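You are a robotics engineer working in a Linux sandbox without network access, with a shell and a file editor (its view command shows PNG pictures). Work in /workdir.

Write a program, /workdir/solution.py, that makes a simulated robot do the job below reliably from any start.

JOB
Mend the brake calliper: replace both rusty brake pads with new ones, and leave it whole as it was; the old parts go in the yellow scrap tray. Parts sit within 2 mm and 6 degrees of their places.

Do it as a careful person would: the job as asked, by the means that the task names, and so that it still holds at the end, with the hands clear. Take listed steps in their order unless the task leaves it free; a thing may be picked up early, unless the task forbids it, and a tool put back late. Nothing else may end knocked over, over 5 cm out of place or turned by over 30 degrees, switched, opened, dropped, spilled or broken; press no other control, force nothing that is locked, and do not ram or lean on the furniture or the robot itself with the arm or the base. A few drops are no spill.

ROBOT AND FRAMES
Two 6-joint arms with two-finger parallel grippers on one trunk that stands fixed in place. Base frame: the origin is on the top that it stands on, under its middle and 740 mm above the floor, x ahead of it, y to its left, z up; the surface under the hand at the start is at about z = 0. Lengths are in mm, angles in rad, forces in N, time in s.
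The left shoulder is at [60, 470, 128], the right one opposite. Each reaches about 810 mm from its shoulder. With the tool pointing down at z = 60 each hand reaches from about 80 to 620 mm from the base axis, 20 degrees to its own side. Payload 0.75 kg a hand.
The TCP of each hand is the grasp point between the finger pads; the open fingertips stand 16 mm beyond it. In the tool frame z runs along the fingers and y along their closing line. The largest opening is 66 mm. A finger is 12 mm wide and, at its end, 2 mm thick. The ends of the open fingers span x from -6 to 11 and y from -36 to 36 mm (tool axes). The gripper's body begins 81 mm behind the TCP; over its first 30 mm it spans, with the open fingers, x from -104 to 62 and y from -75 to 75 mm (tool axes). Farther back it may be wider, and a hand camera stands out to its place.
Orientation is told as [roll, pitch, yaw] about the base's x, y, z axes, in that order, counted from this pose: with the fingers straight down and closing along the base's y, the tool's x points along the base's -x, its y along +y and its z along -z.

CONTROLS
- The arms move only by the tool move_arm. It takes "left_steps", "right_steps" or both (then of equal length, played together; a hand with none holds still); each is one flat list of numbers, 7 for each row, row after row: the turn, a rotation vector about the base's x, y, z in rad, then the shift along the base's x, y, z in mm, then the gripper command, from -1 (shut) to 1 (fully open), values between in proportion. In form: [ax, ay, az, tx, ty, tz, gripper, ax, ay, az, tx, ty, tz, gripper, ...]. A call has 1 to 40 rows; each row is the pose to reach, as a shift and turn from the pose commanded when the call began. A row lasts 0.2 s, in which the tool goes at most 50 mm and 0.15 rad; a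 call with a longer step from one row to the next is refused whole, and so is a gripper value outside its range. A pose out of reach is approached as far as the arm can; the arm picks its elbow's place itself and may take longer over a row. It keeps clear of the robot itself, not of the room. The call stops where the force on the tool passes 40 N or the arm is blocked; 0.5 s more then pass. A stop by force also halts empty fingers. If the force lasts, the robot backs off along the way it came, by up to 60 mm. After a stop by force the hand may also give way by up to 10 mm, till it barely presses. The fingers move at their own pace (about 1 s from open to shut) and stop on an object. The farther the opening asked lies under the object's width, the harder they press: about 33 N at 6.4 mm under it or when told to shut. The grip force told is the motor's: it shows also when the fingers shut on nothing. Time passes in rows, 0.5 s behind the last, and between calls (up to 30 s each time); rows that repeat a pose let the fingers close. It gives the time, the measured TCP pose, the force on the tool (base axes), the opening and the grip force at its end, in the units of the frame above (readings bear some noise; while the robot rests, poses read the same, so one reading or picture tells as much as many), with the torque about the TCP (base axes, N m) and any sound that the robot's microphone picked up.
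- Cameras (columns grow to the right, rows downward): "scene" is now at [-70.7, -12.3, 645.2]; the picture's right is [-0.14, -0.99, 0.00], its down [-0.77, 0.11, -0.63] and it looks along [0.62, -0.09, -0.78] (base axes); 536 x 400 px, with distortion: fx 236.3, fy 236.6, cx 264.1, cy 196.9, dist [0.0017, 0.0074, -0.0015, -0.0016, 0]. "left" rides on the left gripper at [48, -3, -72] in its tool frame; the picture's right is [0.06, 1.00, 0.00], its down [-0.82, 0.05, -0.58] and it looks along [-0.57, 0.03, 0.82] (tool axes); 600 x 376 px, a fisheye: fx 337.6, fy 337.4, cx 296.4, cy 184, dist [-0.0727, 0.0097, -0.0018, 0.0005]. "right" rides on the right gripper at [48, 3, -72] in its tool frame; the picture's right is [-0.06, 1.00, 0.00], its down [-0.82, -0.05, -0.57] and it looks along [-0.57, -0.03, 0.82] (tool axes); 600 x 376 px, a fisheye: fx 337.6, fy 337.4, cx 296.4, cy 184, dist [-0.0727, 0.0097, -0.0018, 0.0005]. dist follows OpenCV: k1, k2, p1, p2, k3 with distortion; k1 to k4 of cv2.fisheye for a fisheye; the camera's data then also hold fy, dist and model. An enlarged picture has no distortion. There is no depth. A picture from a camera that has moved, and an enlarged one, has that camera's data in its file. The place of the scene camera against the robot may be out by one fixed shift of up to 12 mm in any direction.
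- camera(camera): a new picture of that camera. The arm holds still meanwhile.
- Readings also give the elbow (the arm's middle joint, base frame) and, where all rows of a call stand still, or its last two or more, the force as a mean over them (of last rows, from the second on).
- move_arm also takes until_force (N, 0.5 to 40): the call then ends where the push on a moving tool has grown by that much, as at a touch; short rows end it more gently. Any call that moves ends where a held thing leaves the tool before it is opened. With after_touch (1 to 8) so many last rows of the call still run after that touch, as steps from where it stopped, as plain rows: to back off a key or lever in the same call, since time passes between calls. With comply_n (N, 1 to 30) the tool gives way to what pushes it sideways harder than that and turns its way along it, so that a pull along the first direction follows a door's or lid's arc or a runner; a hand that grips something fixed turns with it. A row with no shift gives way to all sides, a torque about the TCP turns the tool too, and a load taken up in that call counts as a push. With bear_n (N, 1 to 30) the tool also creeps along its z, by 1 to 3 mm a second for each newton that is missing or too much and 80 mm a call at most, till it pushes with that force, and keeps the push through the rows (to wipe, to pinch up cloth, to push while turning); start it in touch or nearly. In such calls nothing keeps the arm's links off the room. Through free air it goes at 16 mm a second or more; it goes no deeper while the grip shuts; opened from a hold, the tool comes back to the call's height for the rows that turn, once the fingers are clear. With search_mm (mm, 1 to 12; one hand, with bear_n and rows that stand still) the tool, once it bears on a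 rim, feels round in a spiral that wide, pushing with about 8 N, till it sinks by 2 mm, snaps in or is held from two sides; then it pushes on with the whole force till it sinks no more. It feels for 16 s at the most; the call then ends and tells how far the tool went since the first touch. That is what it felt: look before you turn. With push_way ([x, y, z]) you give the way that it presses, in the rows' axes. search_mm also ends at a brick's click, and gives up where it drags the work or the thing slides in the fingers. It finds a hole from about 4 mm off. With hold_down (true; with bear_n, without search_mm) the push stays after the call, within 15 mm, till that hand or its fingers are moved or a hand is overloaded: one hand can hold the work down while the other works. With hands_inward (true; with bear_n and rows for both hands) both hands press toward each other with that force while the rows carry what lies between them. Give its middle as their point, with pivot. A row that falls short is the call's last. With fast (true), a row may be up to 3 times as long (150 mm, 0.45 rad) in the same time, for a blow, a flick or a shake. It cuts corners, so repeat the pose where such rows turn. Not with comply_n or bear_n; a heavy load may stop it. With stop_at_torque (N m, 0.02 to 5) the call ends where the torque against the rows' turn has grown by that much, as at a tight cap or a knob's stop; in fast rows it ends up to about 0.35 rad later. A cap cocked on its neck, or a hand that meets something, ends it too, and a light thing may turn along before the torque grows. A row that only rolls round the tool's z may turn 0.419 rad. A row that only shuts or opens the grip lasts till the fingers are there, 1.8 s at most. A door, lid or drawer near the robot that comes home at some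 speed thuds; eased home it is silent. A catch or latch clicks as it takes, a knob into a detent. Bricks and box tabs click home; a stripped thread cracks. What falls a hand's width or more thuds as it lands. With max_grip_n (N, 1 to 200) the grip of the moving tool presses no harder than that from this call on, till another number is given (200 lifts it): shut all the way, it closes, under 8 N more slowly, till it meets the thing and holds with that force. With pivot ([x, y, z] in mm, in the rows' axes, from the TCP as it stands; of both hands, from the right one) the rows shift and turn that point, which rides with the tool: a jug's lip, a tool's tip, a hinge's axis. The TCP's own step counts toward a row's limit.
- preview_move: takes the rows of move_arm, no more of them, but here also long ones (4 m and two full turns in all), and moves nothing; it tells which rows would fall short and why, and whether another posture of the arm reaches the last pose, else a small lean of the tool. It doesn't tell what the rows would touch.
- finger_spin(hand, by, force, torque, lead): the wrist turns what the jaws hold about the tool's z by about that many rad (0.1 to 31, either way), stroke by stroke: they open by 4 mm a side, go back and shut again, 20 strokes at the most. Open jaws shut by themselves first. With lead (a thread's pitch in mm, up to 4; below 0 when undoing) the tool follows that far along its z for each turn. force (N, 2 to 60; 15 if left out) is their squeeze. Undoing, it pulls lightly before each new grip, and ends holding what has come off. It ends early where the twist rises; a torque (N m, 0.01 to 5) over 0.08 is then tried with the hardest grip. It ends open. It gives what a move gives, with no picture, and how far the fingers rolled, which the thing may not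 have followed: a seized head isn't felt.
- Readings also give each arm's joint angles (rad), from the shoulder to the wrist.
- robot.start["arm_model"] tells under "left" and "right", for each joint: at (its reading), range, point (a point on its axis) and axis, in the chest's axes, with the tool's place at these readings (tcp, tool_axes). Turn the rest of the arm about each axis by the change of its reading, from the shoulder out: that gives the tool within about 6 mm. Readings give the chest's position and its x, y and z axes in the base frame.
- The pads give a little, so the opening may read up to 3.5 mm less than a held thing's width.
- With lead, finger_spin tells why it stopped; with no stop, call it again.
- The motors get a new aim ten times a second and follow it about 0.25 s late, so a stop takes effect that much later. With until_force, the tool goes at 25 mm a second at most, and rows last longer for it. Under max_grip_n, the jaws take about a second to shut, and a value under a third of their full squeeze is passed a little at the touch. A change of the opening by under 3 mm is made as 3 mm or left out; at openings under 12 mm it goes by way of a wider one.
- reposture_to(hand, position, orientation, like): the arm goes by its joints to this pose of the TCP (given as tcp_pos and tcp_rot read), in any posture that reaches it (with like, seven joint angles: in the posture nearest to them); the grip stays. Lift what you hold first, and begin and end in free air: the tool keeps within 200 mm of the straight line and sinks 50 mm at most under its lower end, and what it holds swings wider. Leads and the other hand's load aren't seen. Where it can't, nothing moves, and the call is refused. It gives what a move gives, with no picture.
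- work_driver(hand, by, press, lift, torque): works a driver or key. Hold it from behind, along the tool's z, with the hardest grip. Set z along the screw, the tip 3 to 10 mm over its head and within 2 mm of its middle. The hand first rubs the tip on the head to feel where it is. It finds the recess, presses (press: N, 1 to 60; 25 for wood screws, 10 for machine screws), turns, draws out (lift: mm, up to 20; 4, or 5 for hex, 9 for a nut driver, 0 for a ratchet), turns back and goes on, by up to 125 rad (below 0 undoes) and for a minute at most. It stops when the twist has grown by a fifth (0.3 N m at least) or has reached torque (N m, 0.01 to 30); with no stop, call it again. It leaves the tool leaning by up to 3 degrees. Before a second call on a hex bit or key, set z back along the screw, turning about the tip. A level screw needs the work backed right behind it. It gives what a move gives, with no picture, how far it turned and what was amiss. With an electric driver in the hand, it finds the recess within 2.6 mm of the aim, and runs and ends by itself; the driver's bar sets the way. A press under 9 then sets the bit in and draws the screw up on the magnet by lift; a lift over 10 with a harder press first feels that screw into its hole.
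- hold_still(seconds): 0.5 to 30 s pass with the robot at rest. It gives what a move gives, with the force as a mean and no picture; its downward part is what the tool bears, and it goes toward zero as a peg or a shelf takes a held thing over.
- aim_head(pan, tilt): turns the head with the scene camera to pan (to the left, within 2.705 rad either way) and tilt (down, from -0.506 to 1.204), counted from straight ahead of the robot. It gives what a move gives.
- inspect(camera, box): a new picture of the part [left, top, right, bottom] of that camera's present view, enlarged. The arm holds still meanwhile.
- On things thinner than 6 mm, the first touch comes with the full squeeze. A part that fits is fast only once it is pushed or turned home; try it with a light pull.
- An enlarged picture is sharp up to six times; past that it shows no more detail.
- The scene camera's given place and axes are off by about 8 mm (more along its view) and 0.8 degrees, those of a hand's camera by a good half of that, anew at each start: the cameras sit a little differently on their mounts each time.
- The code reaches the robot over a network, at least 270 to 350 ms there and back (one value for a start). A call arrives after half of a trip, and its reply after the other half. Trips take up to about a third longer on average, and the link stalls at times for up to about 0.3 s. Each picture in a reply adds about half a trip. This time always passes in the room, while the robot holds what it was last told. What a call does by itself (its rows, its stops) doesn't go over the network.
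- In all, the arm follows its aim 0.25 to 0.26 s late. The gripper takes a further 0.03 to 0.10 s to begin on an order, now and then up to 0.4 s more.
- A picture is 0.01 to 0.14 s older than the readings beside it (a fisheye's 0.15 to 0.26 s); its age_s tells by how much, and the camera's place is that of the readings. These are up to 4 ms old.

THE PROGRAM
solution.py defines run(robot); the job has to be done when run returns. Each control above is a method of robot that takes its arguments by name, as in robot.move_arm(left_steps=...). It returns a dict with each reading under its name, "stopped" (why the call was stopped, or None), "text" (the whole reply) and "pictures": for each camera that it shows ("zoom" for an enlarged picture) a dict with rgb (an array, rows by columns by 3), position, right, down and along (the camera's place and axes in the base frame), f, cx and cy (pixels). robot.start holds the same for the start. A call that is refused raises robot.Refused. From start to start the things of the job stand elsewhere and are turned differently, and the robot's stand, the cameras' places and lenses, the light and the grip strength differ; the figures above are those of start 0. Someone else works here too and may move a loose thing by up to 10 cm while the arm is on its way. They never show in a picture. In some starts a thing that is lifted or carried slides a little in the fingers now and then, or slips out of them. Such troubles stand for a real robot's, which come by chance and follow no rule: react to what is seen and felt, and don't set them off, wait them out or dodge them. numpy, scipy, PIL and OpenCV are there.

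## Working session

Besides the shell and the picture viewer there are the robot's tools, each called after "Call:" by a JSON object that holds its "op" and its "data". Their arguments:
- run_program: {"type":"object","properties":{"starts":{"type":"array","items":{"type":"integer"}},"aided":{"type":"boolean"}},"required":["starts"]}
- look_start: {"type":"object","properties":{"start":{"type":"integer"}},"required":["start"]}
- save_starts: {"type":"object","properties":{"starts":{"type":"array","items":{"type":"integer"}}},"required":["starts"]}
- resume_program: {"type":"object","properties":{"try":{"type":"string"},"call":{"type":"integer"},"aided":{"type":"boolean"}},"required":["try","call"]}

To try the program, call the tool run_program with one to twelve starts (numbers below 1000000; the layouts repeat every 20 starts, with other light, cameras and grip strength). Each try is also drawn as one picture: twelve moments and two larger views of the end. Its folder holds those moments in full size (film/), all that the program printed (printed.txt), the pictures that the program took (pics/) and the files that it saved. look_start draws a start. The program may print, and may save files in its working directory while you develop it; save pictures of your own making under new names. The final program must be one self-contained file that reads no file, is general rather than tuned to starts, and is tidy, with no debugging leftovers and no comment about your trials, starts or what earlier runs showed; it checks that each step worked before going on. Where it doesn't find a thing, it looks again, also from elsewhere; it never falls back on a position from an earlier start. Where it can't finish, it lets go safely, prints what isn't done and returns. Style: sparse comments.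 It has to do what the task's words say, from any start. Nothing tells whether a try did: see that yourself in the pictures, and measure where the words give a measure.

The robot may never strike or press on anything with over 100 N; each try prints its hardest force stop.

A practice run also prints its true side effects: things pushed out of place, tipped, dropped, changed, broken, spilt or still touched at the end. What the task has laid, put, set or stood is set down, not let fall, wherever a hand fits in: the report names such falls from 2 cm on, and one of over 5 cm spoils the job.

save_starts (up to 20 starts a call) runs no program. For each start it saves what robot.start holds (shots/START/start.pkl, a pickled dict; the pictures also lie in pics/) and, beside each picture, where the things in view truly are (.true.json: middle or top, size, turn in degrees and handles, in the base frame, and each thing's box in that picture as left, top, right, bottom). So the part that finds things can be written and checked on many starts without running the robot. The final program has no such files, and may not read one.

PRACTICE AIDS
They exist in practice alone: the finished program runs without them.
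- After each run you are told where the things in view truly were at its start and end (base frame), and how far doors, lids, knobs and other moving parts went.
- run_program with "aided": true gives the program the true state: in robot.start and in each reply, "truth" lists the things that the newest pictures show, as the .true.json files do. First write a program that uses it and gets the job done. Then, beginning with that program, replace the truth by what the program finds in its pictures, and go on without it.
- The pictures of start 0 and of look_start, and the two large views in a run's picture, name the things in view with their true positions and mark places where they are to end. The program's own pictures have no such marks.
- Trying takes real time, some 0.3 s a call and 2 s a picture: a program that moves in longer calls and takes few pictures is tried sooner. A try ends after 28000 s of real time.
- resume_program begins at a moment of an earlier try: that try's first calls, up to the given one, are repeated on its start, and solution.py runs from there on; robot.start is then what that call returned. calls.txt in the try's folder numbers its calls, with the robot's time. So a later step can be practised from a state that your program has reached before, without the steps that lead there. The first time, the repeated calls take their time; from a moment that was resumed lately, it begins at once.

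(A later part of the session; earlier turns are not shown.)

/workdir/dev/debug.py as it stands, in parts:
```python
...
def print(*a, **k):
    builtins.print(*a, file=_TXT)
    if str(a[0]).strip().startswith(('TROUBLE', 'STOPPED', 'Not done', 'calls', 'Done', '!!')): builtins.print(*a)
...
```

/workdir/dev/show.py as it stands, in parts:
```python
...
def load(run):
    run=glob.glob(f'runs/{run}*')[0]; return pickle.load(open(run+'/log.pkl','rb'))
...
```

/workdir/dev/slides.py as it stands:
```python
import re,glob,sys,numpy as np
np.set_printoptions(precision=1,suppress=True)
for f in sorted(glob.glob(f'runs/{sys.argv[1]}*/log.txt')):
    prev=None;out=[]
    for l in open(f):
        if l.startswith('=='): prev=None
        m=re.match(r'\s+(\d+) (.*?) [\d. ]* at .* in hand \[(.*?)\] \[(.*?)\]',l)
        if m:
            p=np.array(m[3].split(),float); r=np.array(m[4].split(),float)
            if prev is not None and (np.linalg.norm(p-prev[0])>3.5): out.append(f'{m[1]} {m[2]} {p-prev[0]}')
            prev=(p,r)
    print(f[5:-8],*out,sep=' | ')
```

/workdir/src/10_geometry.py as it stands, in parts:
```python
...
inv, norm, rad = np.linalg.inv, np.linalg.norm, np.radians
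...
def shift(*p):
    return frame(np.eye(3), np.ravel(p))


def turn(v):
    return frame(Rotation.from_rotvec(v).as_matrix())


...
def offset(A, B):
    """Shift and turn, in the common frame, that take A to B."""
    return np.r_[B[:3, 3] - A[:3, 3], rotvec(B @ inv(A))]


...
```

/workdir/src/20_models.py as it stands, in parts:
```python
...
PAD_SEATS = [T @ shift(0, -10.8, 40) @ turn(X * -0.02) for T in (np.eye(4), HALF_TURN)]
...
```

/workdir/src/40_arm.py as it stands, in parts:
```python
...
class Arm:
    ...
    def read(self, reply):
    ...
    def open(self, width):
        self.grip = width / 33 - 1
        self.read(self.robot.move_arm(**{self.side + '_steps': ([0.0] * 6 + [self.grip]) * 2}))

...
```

```bash
cd /workdir && cat src/60_job.py; cat dev/debug.py dev/build.py
```

```text
# ---------------------------------------------------------------- the job

CLEAR = 140


def raised(pose, height):
    return shift(Z * height) @ pose


def level(pose, point, axis, facing=None):
    """A level frame at a part's point, with that axis of the part; its y is turned to the side `facing`."""
    T = shift(apply(pose, point)) @ turn(Z * (np.arctan2(pose[1, axis], pose[0, axis]) - axis * np.pi / 2))
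    return T if facing is None or T[:3, 1] @ facing > 0 else T @ HALF_TURN


def lean_for(arm, places, leans):
    for lean in rad(leans):
        if all(arm.reaches(T @ upright(lean + error)) for T in places for error in (-0.07, 0.07)):
            return upright(lean)
    raise Trouble(f'the work is out of the {arm.side} hand\'s reach')


class Job(Bench):
    def park(self, arm, aside=0):
        self.fly(arm, shift(230, (430 + aside) * arm.outward, 200) @ turn(Z * np.pi * (arm is self.left)) @ upright())

    def fly(self, arm, goal):
        here = arm.pose
        way = [raised(T, CLEAR - T[2, 3]) for T in (here, goal) if T[2, 3] < CLEAR]
        arm.move(*(way if norm(offset(here, goal)[:2]) > 25 else []), goal)

    def find(self, thing):
        for attempt in range(3):
            if thing.known:
                return
            if attempt == 1:
                for arm in self.arms:
                    self.park(arm)
            self.spot(thing, Picture(self.robot.camera(camera='scene')['pictures']['scene'], self.tint))
        if not thing.known:
            raise Trouble(f'the {thing.name} was not found')

    def check_part(self, arm, part, pic=None):
        guesses = []
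        if part.on is arm:
            guesses = [arm.pose @ T @ part.at for T in (turn(Y * 0.3), turn(Y * -0.3), shift(0, 0, -5))]
        elif part is self.pin:
            guesses = [part.pose @ turn(Y * np.pi / 6)]
        if pic is None or part is self.pin:
            pic = arm.look(part.corners())
        pose = self.measure(pic, part, guesses)
        if pose is None:
            raise Lost(part)
        if part is self.pin and self.threaded():
            # Depth is poorly seen on the head alone, but the holes let the pin only slide and roll.
            eye, axis = pic.pose[:3, 3], part.pose[:3, 1]
            ways = np.c_[axis, eye - apply(pose, HEAD)]
            slid = np.linalg.lstsq(ways, eye - apply(part.pose, HEAD), rcond=None)[0][0]
            pose = part.pose @ shift(0, slid, 0) @ turn(Y * rotvec(inv(part.pose) @ pose)[1])
        part.put(part.on, pose)

    def observe(self, arm, fixture, *parts):
        pic = arm.look(np.vstack([t.corners() for t in (fixture, *parts)]))
        if not self.track(arm, pic, fixture):
            raise Lost(fixture)
        for part in parts:
            self.check_part(arm, part, pic)

    def line_up(self, arm, goal, fixture, *parts, within=0.8, point=(0, 0, 0), speed=30):
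        for _ in range(6):
            arm.settle(goal(), within, point, speed)
            self.observe(arm, fixture, *parts)
            if norm(apply(goal(), point) - apply(arm.pose, point)) < 1.5 * within:
                return
        raise Trouble(f'the {arm.side} hand could not be lined up with the {fixture.name}')

    def grasp(self, arm, part, goal):
        fixture, width = part.on, 12 if part is self.pin else 20
        arm.grip = (width + 13) / 33 - 1
        self.fly(arm, raised(goal(), 50))
        self.line_up(arm, lambda: raised(goal(), 50), fixture, part, within=6)
        self.line_up(arm, lambda: raised(goal(), 22), fixture, part, within=1.5, speed=10)
        self.line_up(arm, goal, fixture, part, speed=5)
        pose = part.pose
        arm.open(0)
        if abs(arm.opening - width) > 3.5:
            raise Trouble(f'the {part.name} was not gripped')
        part.put(arm, pose)
        self.observe(arm, fixture, part)

    def release(self, arm, part, fixture, rise):
        pose = part.pose
        arm.open(arm.opening + 12)
        part.put(fixture, pose)
        arm.move(raised(arm.pose, rise), speed=10)

    # -- the pin

    def pin_out(self):
        return -(inv(self.calliper.pose @ PIN_SEAT) @ self.pin.pose)[1, 3]

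    def threaded(self):
        x, y, z = apply(inv(self.calliper.pose @ PIN_SEAT) @ self.pin.pose, POINT)
        return y > 2 and np.hypot(x, z) < 6

    def pin_goal(self, out):
        return self.calliper.pose @ PIN_SEAT @ shift(0, -out, 0) @ inv(self.pin.at)

    def slide_pin(self, out, limit):
        way = self.calliper.pose[:3, 1] * np.sign(self.pin_out() - out)
        return self.right.press(lambda: self.pin_goal(out), way, limit, lambda: self.check_part(self.right, self.pin),
                                until='snap')

    def roll_side(self):
        """The way that the pin is let tip onto a flat: the hand has to lean the other way to put it back."""
        return 1 if self.calliper.pose[0, 3] > 220 else -1

    def remove_pin(self):
        arm, pin = self.right, self.pin
        self.find(self.rest)
        if pin.on is self.calliper:
            def head():
                return raised(level(self.calliper.pose @ PIN_SEAT, [0, -10 - self.pin_out(), 0], 1), -4.5)
            hold = lean_for(arm, [head(), raised(head(), 65), self.rest.pose @ PIN_ON_REST], (10, 5, 15, 20, 25))
            self.grasp(arm, pin, lambda: head() @ hold)
            if self.slide_pin(56, 34) > 4:
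                raise Trouble('the pin does not come out')
            self.observe(arm, self.calliper, pin)

        def goal(height):
            return raised(self.rest.pose @ PIN_ON_REST @ turn(Y * 0.1 * self.roll_side()) @ inv(pin.at), height)
        self.fly(arm, shift(Y * 20) @ goal(70))
        self.observe(arm, self.rest, pin)
        self.line_up(arm, lambda: goal(30), self.rest, pin, within=4, speed=20)
        self.line_up(arm, lambda: goal(6), self.rest, pin, within=1.2, speed=6)
        arm.press(lambda: goal(0), -Z, 3, step=3)
        self.release(arm, pin, self.rest, 30)
        pin.at = pin.at @ shift(2.8 * self.roll_side(), 0, -0.7) @ turn(Y * (np.pi / 6 - 0.1) * self.roll_side())
        self.observe(arm, self.rest, pin)

    def fit_pin(self):
        arm, pin = self.right, self.pin
        if pin.on is self.rest:
            self.find(self.rest)

            def head():
                return raised(level(pin.pose, HEAD, 1), -3.2)
            seat = self.calliper.pose @ PIN_SEAT @ inv(pin.pose) @ head()
            hold = lean_for(arm, [seat, raised(seat, 65), head()], (10, 5, 15, 20, 25))
            self.grasp(arm, pin, lambda: head() @ hold)
            arm.move(raised(arm.pose, 20), speed=8)
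        if pin.on is arm:
            self.fly(arm, raised(self.pin_goal(64), 20))
            for out, within in ((60, 2), (51, 0.6)):
                self.line_up(arm, lambda: self.pin_goal(out), self.calliper, pin, within=within,
                             point=apply(pin.at, POINT), speed=8)
            if self.slide_pin(32, 8) > 2:
                raise Trouble('the pin does not enter its hole')
            self.observe(arm, self.calliper, pin)
            self.slide_pin(-2.5, 32)
            self.observe(arm, self.calliper, pin)
            self.release(arm, pin, self.calliper, 30)
            self.observe(arm, self.calliper, pin)
        if self.pin_out() > 1:
            self.push_pin()
        if self.pin_out() > 1.5:
            raise Trouble('the pin is not home')

    def push_pin(self):
        """Press on the pin's head with the side of the shut fingers."""
        arm = self.right

        def behind(out):
            return self.calliper.pose @ PIN_SEAT @ shift(0, -22 - out, -4)
        hold = lean_for(arm, [behind(0), raised(behind(0), 30)], (20, 15, 25, 10))
        arm.grip = -1.0
        self.fly(arm, raised(behind(self.pin_out() + 6), 25) @ hold)
        for up, within in ((25, 2), (0, 1)):
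            self.line_up(arm, lambda: raised(behind(self.pin_out() + 6), up) @ hold, self.calliper, within=within)
        arm.press(lambda: behind(-4) @ hold, self.calliper.pose[:3, 1], 32)
        out = max(-(inv(behind(0)) @ arm.pose)[1, 3], 0)
        self.pin.at = shift(Y * (self.pin_out() - out)) @ self.pin.at
        arm.move(behind(out + 8) @ hold, speed=4)
        arm.grip = -0.2
        arm.move(raised(behind(out - 10), 30) @ hold, speed=10)
        self.observe(arm, self.calliper, self.pin)

    # -- the pads

    def lift_pad(self, arm, pad, height, *places):
        def ear():
            return level(pad.pose, EAR, 0, -arm.outward * Y)
        hold = lean_for(arm, [ear(), raised(ear(), 65), *places], (10, 15, 20, 25, 30))
        self.grasp(arm, pad, lambda: ear() @ hold)
        top = raised(arm.pose, height)
        if arm.press(lambda: top, Z, 14, step=10) > 5:
            raise Trouble(f'the {pad.name} does not come out')

    def scrap(self, pad):
        arm, tray = self.left, self.tray
        if pad.on is tray:
            return
        self.find(tray)
        if pad.on is self.calliper:
            self.lift_pad(arm, pad, 56)
            self.observe(arm, self.calliper, pad)
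        facing = pad.pose[:3, 1]

        def leaning(height, tilt):
            return level(tray.pose, [0, 0, 5.5 + height], 0, facing) @ shift(0, -10, 0) @ turn(X * tilt)

        def goal(height, tilt):
            return leaning(height, tilt) @ inv(pad.at)
        tilt = next((t for t in (0.35, 0.2) if arm.reaches(goal(0, t))), 0.05)
        self.fly(arm, goal(70, 0))
        self.line_up(arm, lambda: goal(70, 0), tray, pad, within=8)
        self.line_up(arm, lambda: goal(15, tilt), tray, pad, within=3, speed=15)
        arm.press(lambda: goal(0, tilt), -Z, 2, step=4)
        self.release(arm, pad, tray, 50)
        pad.put(tray, leaning(0, np.pi / 2))

    def seated(self, pad, seat):
        error = offset(seat @ shift(0, 0, 25), inv(self.calliper.pose) @ pad.pose @ shift(0, 0, 25))
        return norm(error[:3]) < 2 and norm(error[3:]) < rad(5)

    def fit_pad(self, seat):
        arm = self.right
        flip = seat @ inv(PAD_SEATS[0])
        if not self.carried(arm):
            self.find(self.stand)
            pad = max(self.carried(self.stand), key=lambda pad: pad.pose[:3, 1] @ flip[:3, 1])
            over = level(self.calliper.pose @ seat, EAR, 0, Y)
            self.lift_pad(arm, pad, 25, raised(over, 65))
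        pad, = self.carried(arm)

        def goal(y, z):
            return self.calliper.pose @ flip @ shift(0, y, z) @ inv(pad.at)
        self.fly(arm, goal(-9, 100))
        for y, z, within in ((-9, 100, 2.5), (-10.5, 71, 0.8)):
            self.line_up(arm, lambda: goal(y, z), self.calliper, pad, within=within, point=pad.at[:3, 3], speed=6)
        arm.press(lambda: goal(-10.6, 38.5), -Z, 11)
        self.observe(arm, self.calliper, pad)
        if not self.seated(pad, seat):
            raise Trouble('the new pad does not go into its seat')
        self.release(arm, pad, self.calliper, 30)
        self.observe(arm, self.calliper, pad)

    # -- the whole

    def recover(self, trouble):
        for arm in self.arms:
            arm.read(self.robot.hold_still(seconds=1))
            for part in self.carried(arm):
                if arm.opening < (7 if part is self.pin else 16):
                    part.put(None, None)
                    raise Trouble(f'the {part.name} was dropped')
            if self.pin.on is arm and norm(offset(arm.pose, self.pin_goal(self.pin_out()))[:3]) < 5:
                if self.pin_out() < 24 or self.slide_pin(58, 12) > 6:
                    self.release(arm, self.pin, self.calliper, 30)
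            if not self.carried(arm) and arm.grip < -0.9:
                arm.open(arm.opening + 12)
            if arm.pose[2, 3] < CLEAR:
                arm.move(raised(arm.pose, CLEAR - arm.pose[2, 3]), speed=8)
        if isinstance(trouble, Lost) and trouble.thing in (self.tray, self.stand, self.rest):
            trouble.thing.put(None, None)

    def persist(self, step, *args):
        for tries_left in range(4, -1, -1):
            try:
                return step(*args)
            except Trouble as trouble:
                self.recover(trouble)
                if not tries_left:
                    raise

    def mend(self):
        for arm in self.arms:
            arm.grip = 0.0
            for aside in (0, 50, -50):
                self.park(arm, aside)
                if arm.calibrate(arm.look(apply(arm.pose, box(-15, 15, -35, 35, -20, 10)))):
                    break
        for thing in self.fixtures:
            self.find(thing)
        self.persist(self.remove_pin)
        self.park(self.right)
        for pad in self.old[::-1]:
            self.persist(self.scrap, pad)
        self.park(self.left)
        for seat in PAD_SEATS[::-1]:
            self.persist(self.fit_pad, seat)
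        self.persist(self.fit_pin)
        self.park(self.right)


def run(robot):
    try:
        Job(robot).mend()
    except Trouble as trouble:
        print('Not done:', trouble)


# ================= DEBUG
import pickle, sys, traceback, time
np.set_printoptions(linewidth=200, suppress=True, precision=1)
import builtins, io
_TXT = io.StringIO()
def print(*a, **k):
    builtins.print(*a, file=_TXT)
    if str(a[0]).strip().startswith(('TROUBLE', 'STOPPED', 'Not done', 'calls', 'Done', '!!')): builtins.print(*a)
_LOG = []; _FITS = []; _N = [0]
class _R:
    def __init__(s, r): s._r = r; s.start = r.start; s.Refused = r.Refused
    def __getattr__(s, n):
        def call(**k):
            r = getattr(s._r, n)(**k); _N[0] += 1
            _LOG.append((n, k, r))
            if r.get('stopped'): print('   STOPPED', _N[0], n, r['stopped'])
            if 'heard' in r: print('   SOUND', _N[0], r['heard'])
            return r
        return call
def _rel(T):
    return f'{T[:3,3]} {np.degrees(rotvec(T))}'
_fit = fit
def fit(pic, body, T, others=(), *a, **k):
    out = _fit(pic, body, T, others, *a, **k); _FITS.append((_N[0], sys._getframe(1).f_code.co_name, body, T, list(others), out, pic.pose.copy())); return out
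def _wrap(cls, name, after=None, before=None):
    f = getattr(cls, name, None)
    if f is None: return
    def g(s, *a, **k):
        if before: before(s, *a, **k)
        r = f(s, *a, **k)
        if after: after(s, r, *a, **k)
        return r
    setattr(cls, name, g)
def _share(w=None): return ' '.join(f'{f[5][1]:.2f}' for f in _FITS[-12:] if f[0] == _N[0] and w in (None, f[1]))
_fix = [None]
def _t(s, r, arm, pic, thing, *a, **k):
    _fix[0] = thing
    print(f' {_N[0]} {arm.side[0]} {thing.name} {r} {_share()} tip {(inv(thing.pose)@arm.pose)[:3,3]} F {arm.force} w {arm.opening}')
_wrap(Bench, 'track', _t)
_wrap(Job, 'check_part', lambda s, r, arm, p, *a, **k: print(f'   {_N[0]} {p.name} {_share("measure")} at {_rel(inv(_fix[0].pose)@p.pose)}' + (f' in hand {_rel(upright()@p.at)}' if isinstance(p.on, Arm) else '')))
_wrap(Bench, 'spot', lambda s, r, t, *a, **k: print(f' {_N[0]} spot', t.name, r, _rel(t.pose) if r else '', [round(float(f[5][1]), 2) for f in _FITS if f[0] == _N[0]]))
_wrap(Arm, 'calibrate', lambda s, r, pic: print(f' {_N[0]} calibrate', r, _share(), _rel(inv(s.stated_mount) @ s.mount)))
for _n in 'remove_pin scrap fit_pad fit_pin push_pin rescue recover check'.split():
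    _wrap(Job, _n, before=lambda s, *a, _n=_n, **k: print('==', _n, _N[0]))
_move = Arm.move
def _m(s, *g, **k):
    a = s.pose; _move(s, *g, **k)
    if k.get('push') is not None: print(f'     {_N[0]} push {k["push"]} went {offset(a, s.pose)[:3]} err {offset(g[-1], s.pose)[:3]} F {s.force} w {s.opening}')
Arm.move = _m
_init = Trouble.__init__
def _ti(s, *a): _init(s, *a); print('   TROUBLE', _N[0], *a, _share())
Trouble.__init__ = _ti
_run = run
def run(robot):
    try: _run(_R(robot))
    except Exception: print('!!', traceback.format_exc())
    print('calls', _N[0], 'pictures', sum(n in ('inspect', 'camera') for n, _, _ in _LOG))
    open('log.txt', 'w').write(_TXT.getvalue())
    def plain(b): return dict(vars(b))
    cache = {}
    P = lambda b: cache.setdefault(id(b), plain(b))
    for n, k, r in _LOG:
        for p in r.get('pictures', {}).values(): p['rgb'] = cv2.imencode('.jpg', np.asarray(p['rgb']), [cv2.IMWRITE_JPEG_QUALITY, 97, cv2.IMWRITE_JPEG_SAMPLING_FACTOR, cv2.IMWRITE_JPEG_SAMPLING_FACTOR_444])[1]
    pickle.dump(dict(start=robot.start, log=_LOG, fits=[(n, w, P(b), T, [(P(o), U) for o, U in oth], out, pp) for n, w, b, T, oth, out, pp in _FITS]), open('log.pkl', 'wb'))
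import glob,sys
s=''.join(open(f).read() for f in sorted(glob.glob('/workdir/src/*.py')))
if 'clean' not in sys.argv: s+=open('/workdir/dev/debug.py').read()
open('/workdir/solution.py','w').write(s)
compile(s,'solution.py','exec'); print(len(s.splitlines()),'lines')
```

```bash
cd /workdir && ls runs/014_start57 runs/014_start57/film | head -50; tail -30 runs/014_start57/log.txt; cat dev/show.py dev/log.py dev/sub.py dev/S.py
```

```text
runs/014_start57:
calls.txt
film
film.png
log.pkl
log.txt
pics
printed.txt
solution.py

runs/014_start57/film:
00_0s.png
01_11s.png
02_17s.png
03_40s.png
04_59s.png
05_78s.png
06_98s.png
07_116s.png
08_139s.png
09_176s.png
10_208s.png
11_245s.png
   144 rusty pad 0.57 0.57 0.57 0.20 0.57 at [  0.9 -10.7  22.5] [20.1 -0.1 -0.7] in hand [ -1.   -5.7 -37.3] [   0.5  -16.6 -179.1]
     145 push [-0. -0. -0.] went [-0.1  1.4 -4. ] err [ 0.6  0.8 -0. ] F [ 1.1 -1.4  0.1] w 19.6
     146 push [-0. -0. -0.] went [ 0.4 -1.  -3.6] err [ 1.  -0.3  0.4] F [ 0.5 -0.5  1.5] w 19.6
     147 push [-0.  -0.  -0.3] went [-0.2  0.1 -3.3] err [ 0.8 -0.2  0.7] F [ 0.8 -0.8  1.3] w 19.6
     148 push [-0.  -0.  -0.9] went [-0.6 -0.6 -3.9] err [ 0.2 -0.7  0.1] F [-0.8 -1.3  2. ] w 19.6
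     149 push [-0. -0. -1.] went [ 0.3 -0.4 -1.1] err [ 0.6 -1.1  2.9] F [-1.9  0.8  7. ] w 19.6
     150 push [0. 0. 0.] went [-0.5  1.3  0.2] err [-0.5  1.3  0.2] F [-2.2  4.8  0.6] w 19.6
== fit_pad 153
 155 r pad stand True 0.05 0.77 tip [13.9 32.  95.1] F [ 0.7 -0.6  1.9] w 32.8
   155 new pad 0.75 at [-0.3 29.1  5.3] [  -1.6    3.1 -179.8]
 157 r pad stand True 0.77 tip [-1.  26.1 90.2] F [5.8 5.5 0.4] w 32.8
   157 new pad 0.81 at [-0.3 29.1  5.4] [  -1.8    3.1 -179.8]
 162 r pad stand True 0.86 tip [ 0.7 23.9 63. ] F [ 2.9  1.3 -1.7] w 32.8
   162 new pad 0.93 at [-0.3 29.3  5.4] [  -1.9    3.2 -179.7]
 165 r pad stand True 0.91 tip [-0.5 26.  63.2] F [-0.1 -0.3 -3.9] w 32.8
   165 new pad 0.93 at [-0.3 29.2  5.5] [  -1.9    3.3 -179.7]
 172 r pad stand True 0.88 tip [ 0.4 25.6 41.6] F [3.7 2.8 0.4] w 32.8
   172 new pad 0.92 at [-0.2 29.4  5.5] [  -2.     3.3 -179.6]
 174 r pad stand True 0.86 tip [ 0.  24.6 42. ] F [ 0.8  1.8 -0.6] w 19.6
   174 new pad 0.91 at [-0.7 29.6  6. ] [  -1.6    3.9 -179.8] in hand [ -0.9  -1.5 -36.3] [  -2.1  -12.2 -179.2]
     175 push [0. 0. 0.] went [0.8 0.5 8.5] err [ 0.8  0.5 -1.5] F [ 0.6 -0.5 -5.5] w 19.6
     176 push [0.  0.  1.2] went [-0.2  0.9  9.3] err [ 0.7  1.4 -0.7] F [-0.3 -0.2 -6. ] w 19.6
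     177 push [0.  0.  1.7] went [ 0.1  0.8 10.7] err [0.7 2.1 0.7] F [-0.3  0.8 -5.1] w 19.6
     178 push [0. 0. 0.] went [0.5 0.6 0.1] err [0.5 0.6 0.1] F [-0.3  1.  -2.1] w 19.6
   STOPPED 179 move_arm stopped in row 4 (right hand): the held thing left the tool; the commanded pose is now the measured one
   TROUBLE 179 stopped in row 4 (right hand): the held thing left the tool; the commanded pose is now the measured one 
== recover 179
   TROUBLE 181 the new pad was dropped 
Not done: the new pad was dropped
calls 181 pictures 59
"""show.py run cols scale call[,call...]  (suffix r = raw)"""
from S import *
def load(run):
    run=glob.glob(f'runs/{run}*')[0]; return pickle.load(open(run+'/log.pkl','rb'))
def B(d): b=Body.__new__(Body); b.__dict__.update(d); return b
def getpic(D,n):
    p=dict(list(D['log'][n-1][2]['pictures'].values())[0]); p['rgb']=cv2.imdecode(p['rgb'],1)
    cam=D['log'][n-1][1]['camera']; return Picture(p,Picture(D['start']['pictures'][cam]).tint())
if __name__=='__main__':
    D=load(sys.argv[1]); ims=[]
    for a in sys.argv[4].split(','):
        n=int(a.rstrip('r')); pic=getpic(D,n); im=(255*(pic.rgb/255.)**0.8).astype(np.uint8)
        fs=[f for f in D['fits'] if f[0]==n]; best={}
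        for f in fs:
            k=(f[1],id(f[2]),round(f[3][0,3]/12) if f[1]=='measure' else 0)
            if k not in best or f[5][1]>best[k][5][1]: best[k]=f
        if not a.endswith('r'):
          for k,f in enumerate(best.values()):
            T=f[5][0];P=outline(B(f[2]),T,[(B(o),U) for o,U in f[4]],600)[0]
            for u,v in pic.project(apply(T,P)): cv2.circle(im,(int(u*8),int(v*8)),6,[(0,255,255),(255,0,255),(0,255,0),(255,255,0)][k%4],-1,cv2.LINE_AA,3)
        s=float(sys.argv[3]); im=cv2.resize(im,None,fx=s,fy=s,interpolation=cv2.INTER_AREA); cv2.putText(im,a,(3,14),0,0.5,(255,255,255)); ims.append(im)
    tile(ims,int(sys.argv[2]))
"""log.py run a b: moves and readings"""
import sys,pickle,glob,numpy as np
np.set_printoptions(linewidth=200,suppress=True,precision=1)
D=pickle.load(open(glob.glob(f'runs/{sys.argv[1]}*')[0]+'/log.pkl','rb'))
for n in range(int(sys.argv[2]),int(sys.argv[3])+1):
    name,k,r=D['log'][n-1]
    if name=='move_arm':
        s='left' if 'left_steps' in k else 'right'
        rows=np.reshape(k[s+'_steps'],(-1,7))
        print(n,s[0],len(rows),'cmd',rows[-1,3:6],np.degrees(rows[-1,:3]),round(rows[-1,6],2),'tcp',r[s+'_tcp_pos'],'F',r[s+'_wrist_force'],'M',r[s+'_moment'],'w',r[s+'_grip_width'],'t',r['time'],r.get('heard',''),r['stopped'] or '')
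    else: print(n,name,{a:b for a,b in k.items()},r.get('heard',''))
def sub(p,*pairs):
    s=open(p).read()
    for a,b in pairs:
        assert a in s,(p,a)
        s=s.replace(a,b)
    open(p,'w').write(s)
def between(p,a,b,new):
    s=open(p).read(); i=s.index(a); j=s.index(b,i) if b else len(s); open(p,'w').write(s[:i]+new+s[j:])
import glob,pickle,json,sys,time
for _f in sorted(glob.glob('/workdir/src/*.py')): exec(compile(open(_f).read(),_f,'exec'))
np.set_printoptions(linewidth=200,suppress=True,precision=2)
def loadpic(run,n,kind='zoom'):
    j=json.load(open(f'runs/{run}/pics/{n:03d}_{kind}.json'))
    p={k:(np.array(v,float) if isinstance(v,list) else v) for k,v in j.items()}
    p['rgb']=cv2.imread(f'runs/{run}/pics/{n:03d}_{kind}.png')[...,::-1].copy()
    return p
def draw(pic,scene,scale=1,bodies=None,gamma=1):
    im=cv2.resize((255*(pic.rgb/255.)**gamma).astype(np.uint8),None,fx=scale,fy=scale,interpolation=cv2.INTER_CUBIC)
    for k,(b,T) in enumerate(scene):
        if bodies is not None and k not in bodies: continue
        P=outline(b,T,scene[:k]+scene[k+1:],2500)[0]
        for u,v in (pic.project(apply(T,P))+0.5)*scale-0.5:
            if 0<=u<im.shape[1]-1 and 0<=v<im.shape[0]-1: im[int(round(v)),int(round(u))]=[(0,255,255),(255,0,255),(255,255,0),(0,255,0)][k%4]
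    return im
def tile(ims,cols,out='/tmp/m.png'):
    h=max(i.shape[0] for i in ims);w=max(i.shape[1] for i in ims)
    W=np.zeros((h*((len(ims)+cols-1)//cols),w*cols,3),np.uint8)
    for k,i in enumerate(ims): W[(k//cols)*h:(k//cols)*h+i.shape[0],(k%cols)*w:(k%cols)*w+i.shape[1]]=i
    cv2.imwrite(out,W[...,::-1])
def tcp(r,h): return frame(Rotation.from_euler('xyz',r[h+'_tcp_rot']).as_matrix()@np.diag([-1.,1,-1]),r[h+'_tcp_pos'])
```

View /workdir/start0/pics/000_scene.png

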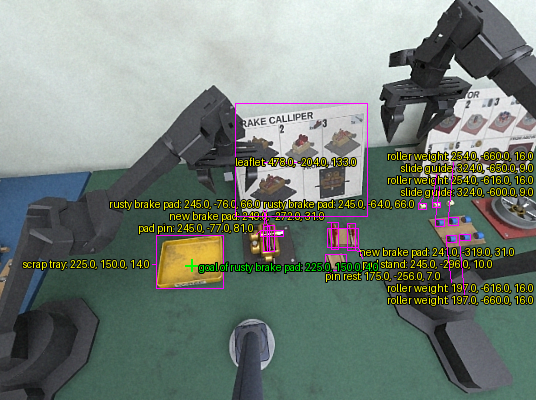

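View /workdir/runs/014_start57/film.png

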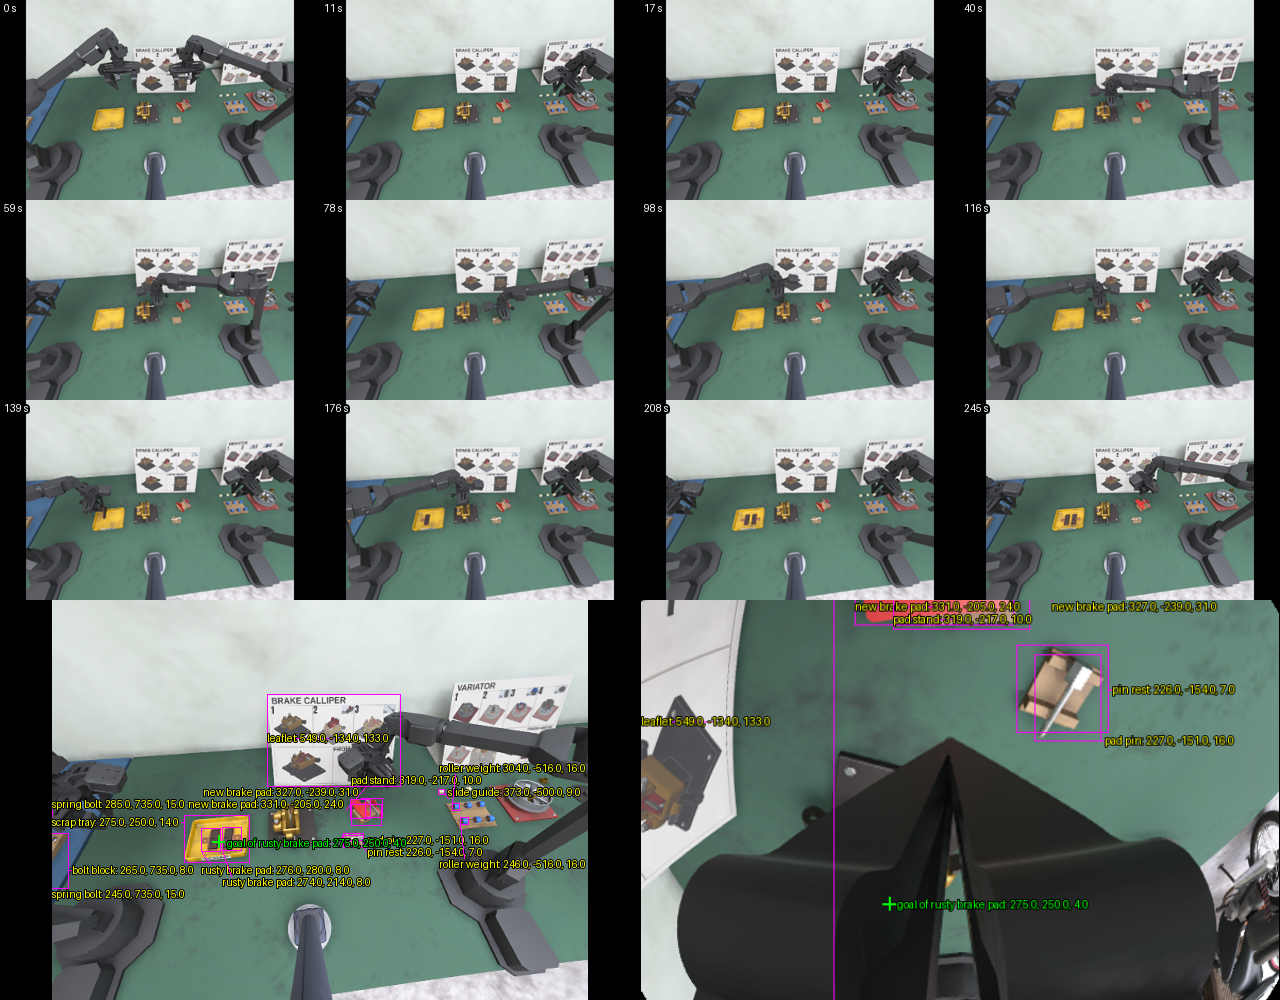

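```bash
cd /workdir && cat runs/014_start57/printed.txt | tail; python3 dev/log.py 014_start57 170 181; grep -l "left the tool" runs/*/log.txt runs/*/printed.txt 2>/dev/null; ls runs | wc -l; python3 dev/slides.py '01[0-4]' | tail -30
```

```text
   STOPPED 179 move_arm stopped in row 4 (right hand): the held thing left the tool; the commanded pose is now the measured one
   TROUBLE 179 stopped in row 4 (right hand): the held thing left the tool; the commanded pose is now the measured one 
   TROUBLE 181 the new pad was dropped 
Not done: the new pad was dropped
calls 181 pictures 59
170 r 1 cmd [-2.5 -0.9 -0.9] [-0.2  0.2 -0.2] 0.0 tcp [309.3, -193.4, 62.3] F [1.1, 1.6, 0.2] M [-0.03, -0.1, 0.0] w 32.8 t 227.8  
171 r 1 cmd [-1.6 -0.7 -0.8] [-0.2  0.1  0. ] 0.0 tcp [308.4, -194.0, 60.8] F [3.7, 2.8, 0.4] M [-0.11, -0.01, 0.08] w 32.8 t 228.8  
172 inspect {'camera': 'right', 'box': [142, 0, 444, 302]} 
173 r 2 cmd [0. 0. 0.] [0. 0. 0.] -1.0 tcp [308.2, -194.6, 60.6] F [0.8, 1.8, -0.6] M [0.0, -0.09, -0.07] w 19.6 t 231.1  
174 inspect {'camera': 'right', 'box': [141, 0, 440, 299]} 
175 r 6 cmd [ 3.1  3.3 15.6] [ 0.8 -0.7  0.1] -1.0 tcp [308.9, -194.0, 69.2] F [0.6, -0.5, -5.5] M [0.06, -0.07, 0.02] w 19.6 t 233.8  
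176 r 6 cmd [-0.6  1.   9.8] [ 0.2 -0.1  0.2] -1.0 tcp [308.5, -193.1, 78.6] F [-0.3, -0.2, -6.0] M [0.07, -0.06, 0.03] w 19.6 t 235.9  
177 r 6 cmd [-0.2  0.2 10. ] [ 0.1 -0.   0.1] -1.0 tcp [308.4, -192.3, 89.4] F [-0.3, 0.8, -5.1] M [0.04, -0.02, -0.07] w 19.6 t 237.9  
178 r 1 cmd [-1.2  0.3 -2.7] [-0.   0.5  0.2] -1.0 tcp [308.9, -191.8, 89.5] F [-0.3, 1.0, -2.1] M [0.01, -0.08, -0.05] w 19.6 t 238.9  
179 r 12 cmd [-15.9 229.4  60.6] [ -4.7   1.1 -22.4] -1.0 tcp [308.3, -182.8, 158.9] F [-0.1, -0.1, -0.3] M [-0.05, -0.08, -0.02] w 0.0 t 240.9  stopped in row 4 (right hand): the held thing left the tool; the commanded pose is now the measured one
180 hold_still {'seconds': 1} 
181 hold_still {'seconds': 1} 
runs/014_start57/log.txt
runs/014_start57/printed.txt
42
012_start21 | 66 pad pin True [ 0.5  2.  -3.3]
012_start22
012_start24 | 48 pad pin True [-0.2 -1.7  3.5]
012_start26 | 46 pad pin True [-0.8 -2.1  3.8] | 56 pad pin True [ 0.2  2.8 -4.7] | 102 rusty pad True [-0.1 -1.9 -5.5]
012_start29 | 58 pad pin True [ 0.2 -1.6  3.7] | 64 pad pin True [  0.5  15.6 -12.4] | 83 pad pin True [ 0.4  2.7 -3.7] | 131 pad pin True [-0.9 -8.3 12.4]
012_start31
012_start33
012_start34
012_start36 | 49 pad pin True [-0.2 -2.4  3.2] | 61 pad pin True [ 0.6  2.3 -2.6]
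012_start38
013_start22
013_start31
014_start41
014_start44
014_start46 | 155 rusty pad [-0.2 -1.2 -5. ]
014_start47 | 233 new pad [-0.9 -2.1  2.9]
014_start53
014_start54
014_start55 | 49 pad pin [-0.3 -2.7  4.2] | 52 pad pin [ 0.8  3.8 -3.8]
014_start57
014_start58
014_start59
```

```bash
cd /workdir && cp -r src src_v2 && cat > dev/t26.py <<'E'
from S import *
import re
D=pickle.load(open('runs/014_start57/log.pkl','rb'))
print(np.array(D['start']['arm_model']['right']['range']))
for n,k,r in D['log']:
    if n=='inspect' and k['camera']=='scene': print(k['box'], cv2.imdecode(r['pictures']['zoom']['rgb'],1).shape)
print([ (k['box'],cv2.imdecode(r['pictures']['zoom']['rgb'],1).shape) for n,k,r in D['log'] if n=='inspect'][:2])
for f in sorted(glob.glob('runs/01[34]*/log.txt')):
    L=open(f).read().split('\n'); out=[]
    for i,l in enumerate(L):
        if l.startswith('== fit_p') and 'new pad' in L[i-1]:
            v=[float(x) for x in re.findall(r'-?\d+\.\d*',L[i-1].split(' at ')[1])]
            T=shift(v[:3])@turn(rad(v[3:6])); seat=PAD_SEATS[int(v[1]>0)]
            e=offset(seat@shift(0,0,25),T@shift(0,0,25)); out.append(f'{e[:3].round(1)} {np.degrees(norm(e[3:])):.1f}')
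    print(f[5:16],out)
E
python3 dev/t26.py
```

```text
[[-3.05  3.05]
 [-1.82  1.22]
 [ 0.    0.  ]
 [ 0.03  3.11]
 [-3.05  3.05]
 [-1.83  2.2 ]
 [-3.05  3.05]]
[111, 197, 221, 278] (396, 536, 3)
[176, 175, 298, 266] (396, 536, 3)
[269, 175, 359, 241] (396, 536, 3)
[256, 205, 345, 272] (396, 536, 3)
[([167, 0, 457, 289], (600, 600, 3)), ([135, 4, 444, 313], (600, 600, 3))]
013_start22 ['[ 0.3 -0.1 -0.1] 1.2', '[0.3 0.2 0.6] 1.0']
013_start31 ['[-0.4 -0.1  0. ] 0.3', '[-0.7  0.4 -0.4] 0.4']
014_start41 ['[ 0.5 -0.2  0.2] 1.6', '[-0.5  0.3 -0. ] 0.4']
014_start44 ['[ 0.1 -0.  -0.1] 1.5', '[0.3 0.2 0.1] 0.5']
014_start46 ['[ 0.3 -0.1 -0.1] 1.5', '[-0.5  0.1  0.3] 0.7']
014_start47 ['[ 0.2 -0.1 -0. ] 1.1', '[0.4 0.2 0. ] 0.6']
014_start53 ['[-0.2 -0.  -0.1] 1.5', '[ 0.5 -0.2 -0.1] 0.5']
014_start54 ['[-0.7 -0.1 -0.1] 1.3', '[-0.5  0.2  0.4] 0.5']
014_start55 ['[0.4 0.4 0. ] 1.3', '[-0.8  0.2  0.2] 0.2']
014_start57 []
014_start58 ['[-0.1 -0.1  0. ] 0.3', '[-0.7  0.3  0.4] 1.0']
014_start59 ['[ 0.3 -0.3  0.4] 1.3', '[0.7 0.3 0. ] 0.5']
```

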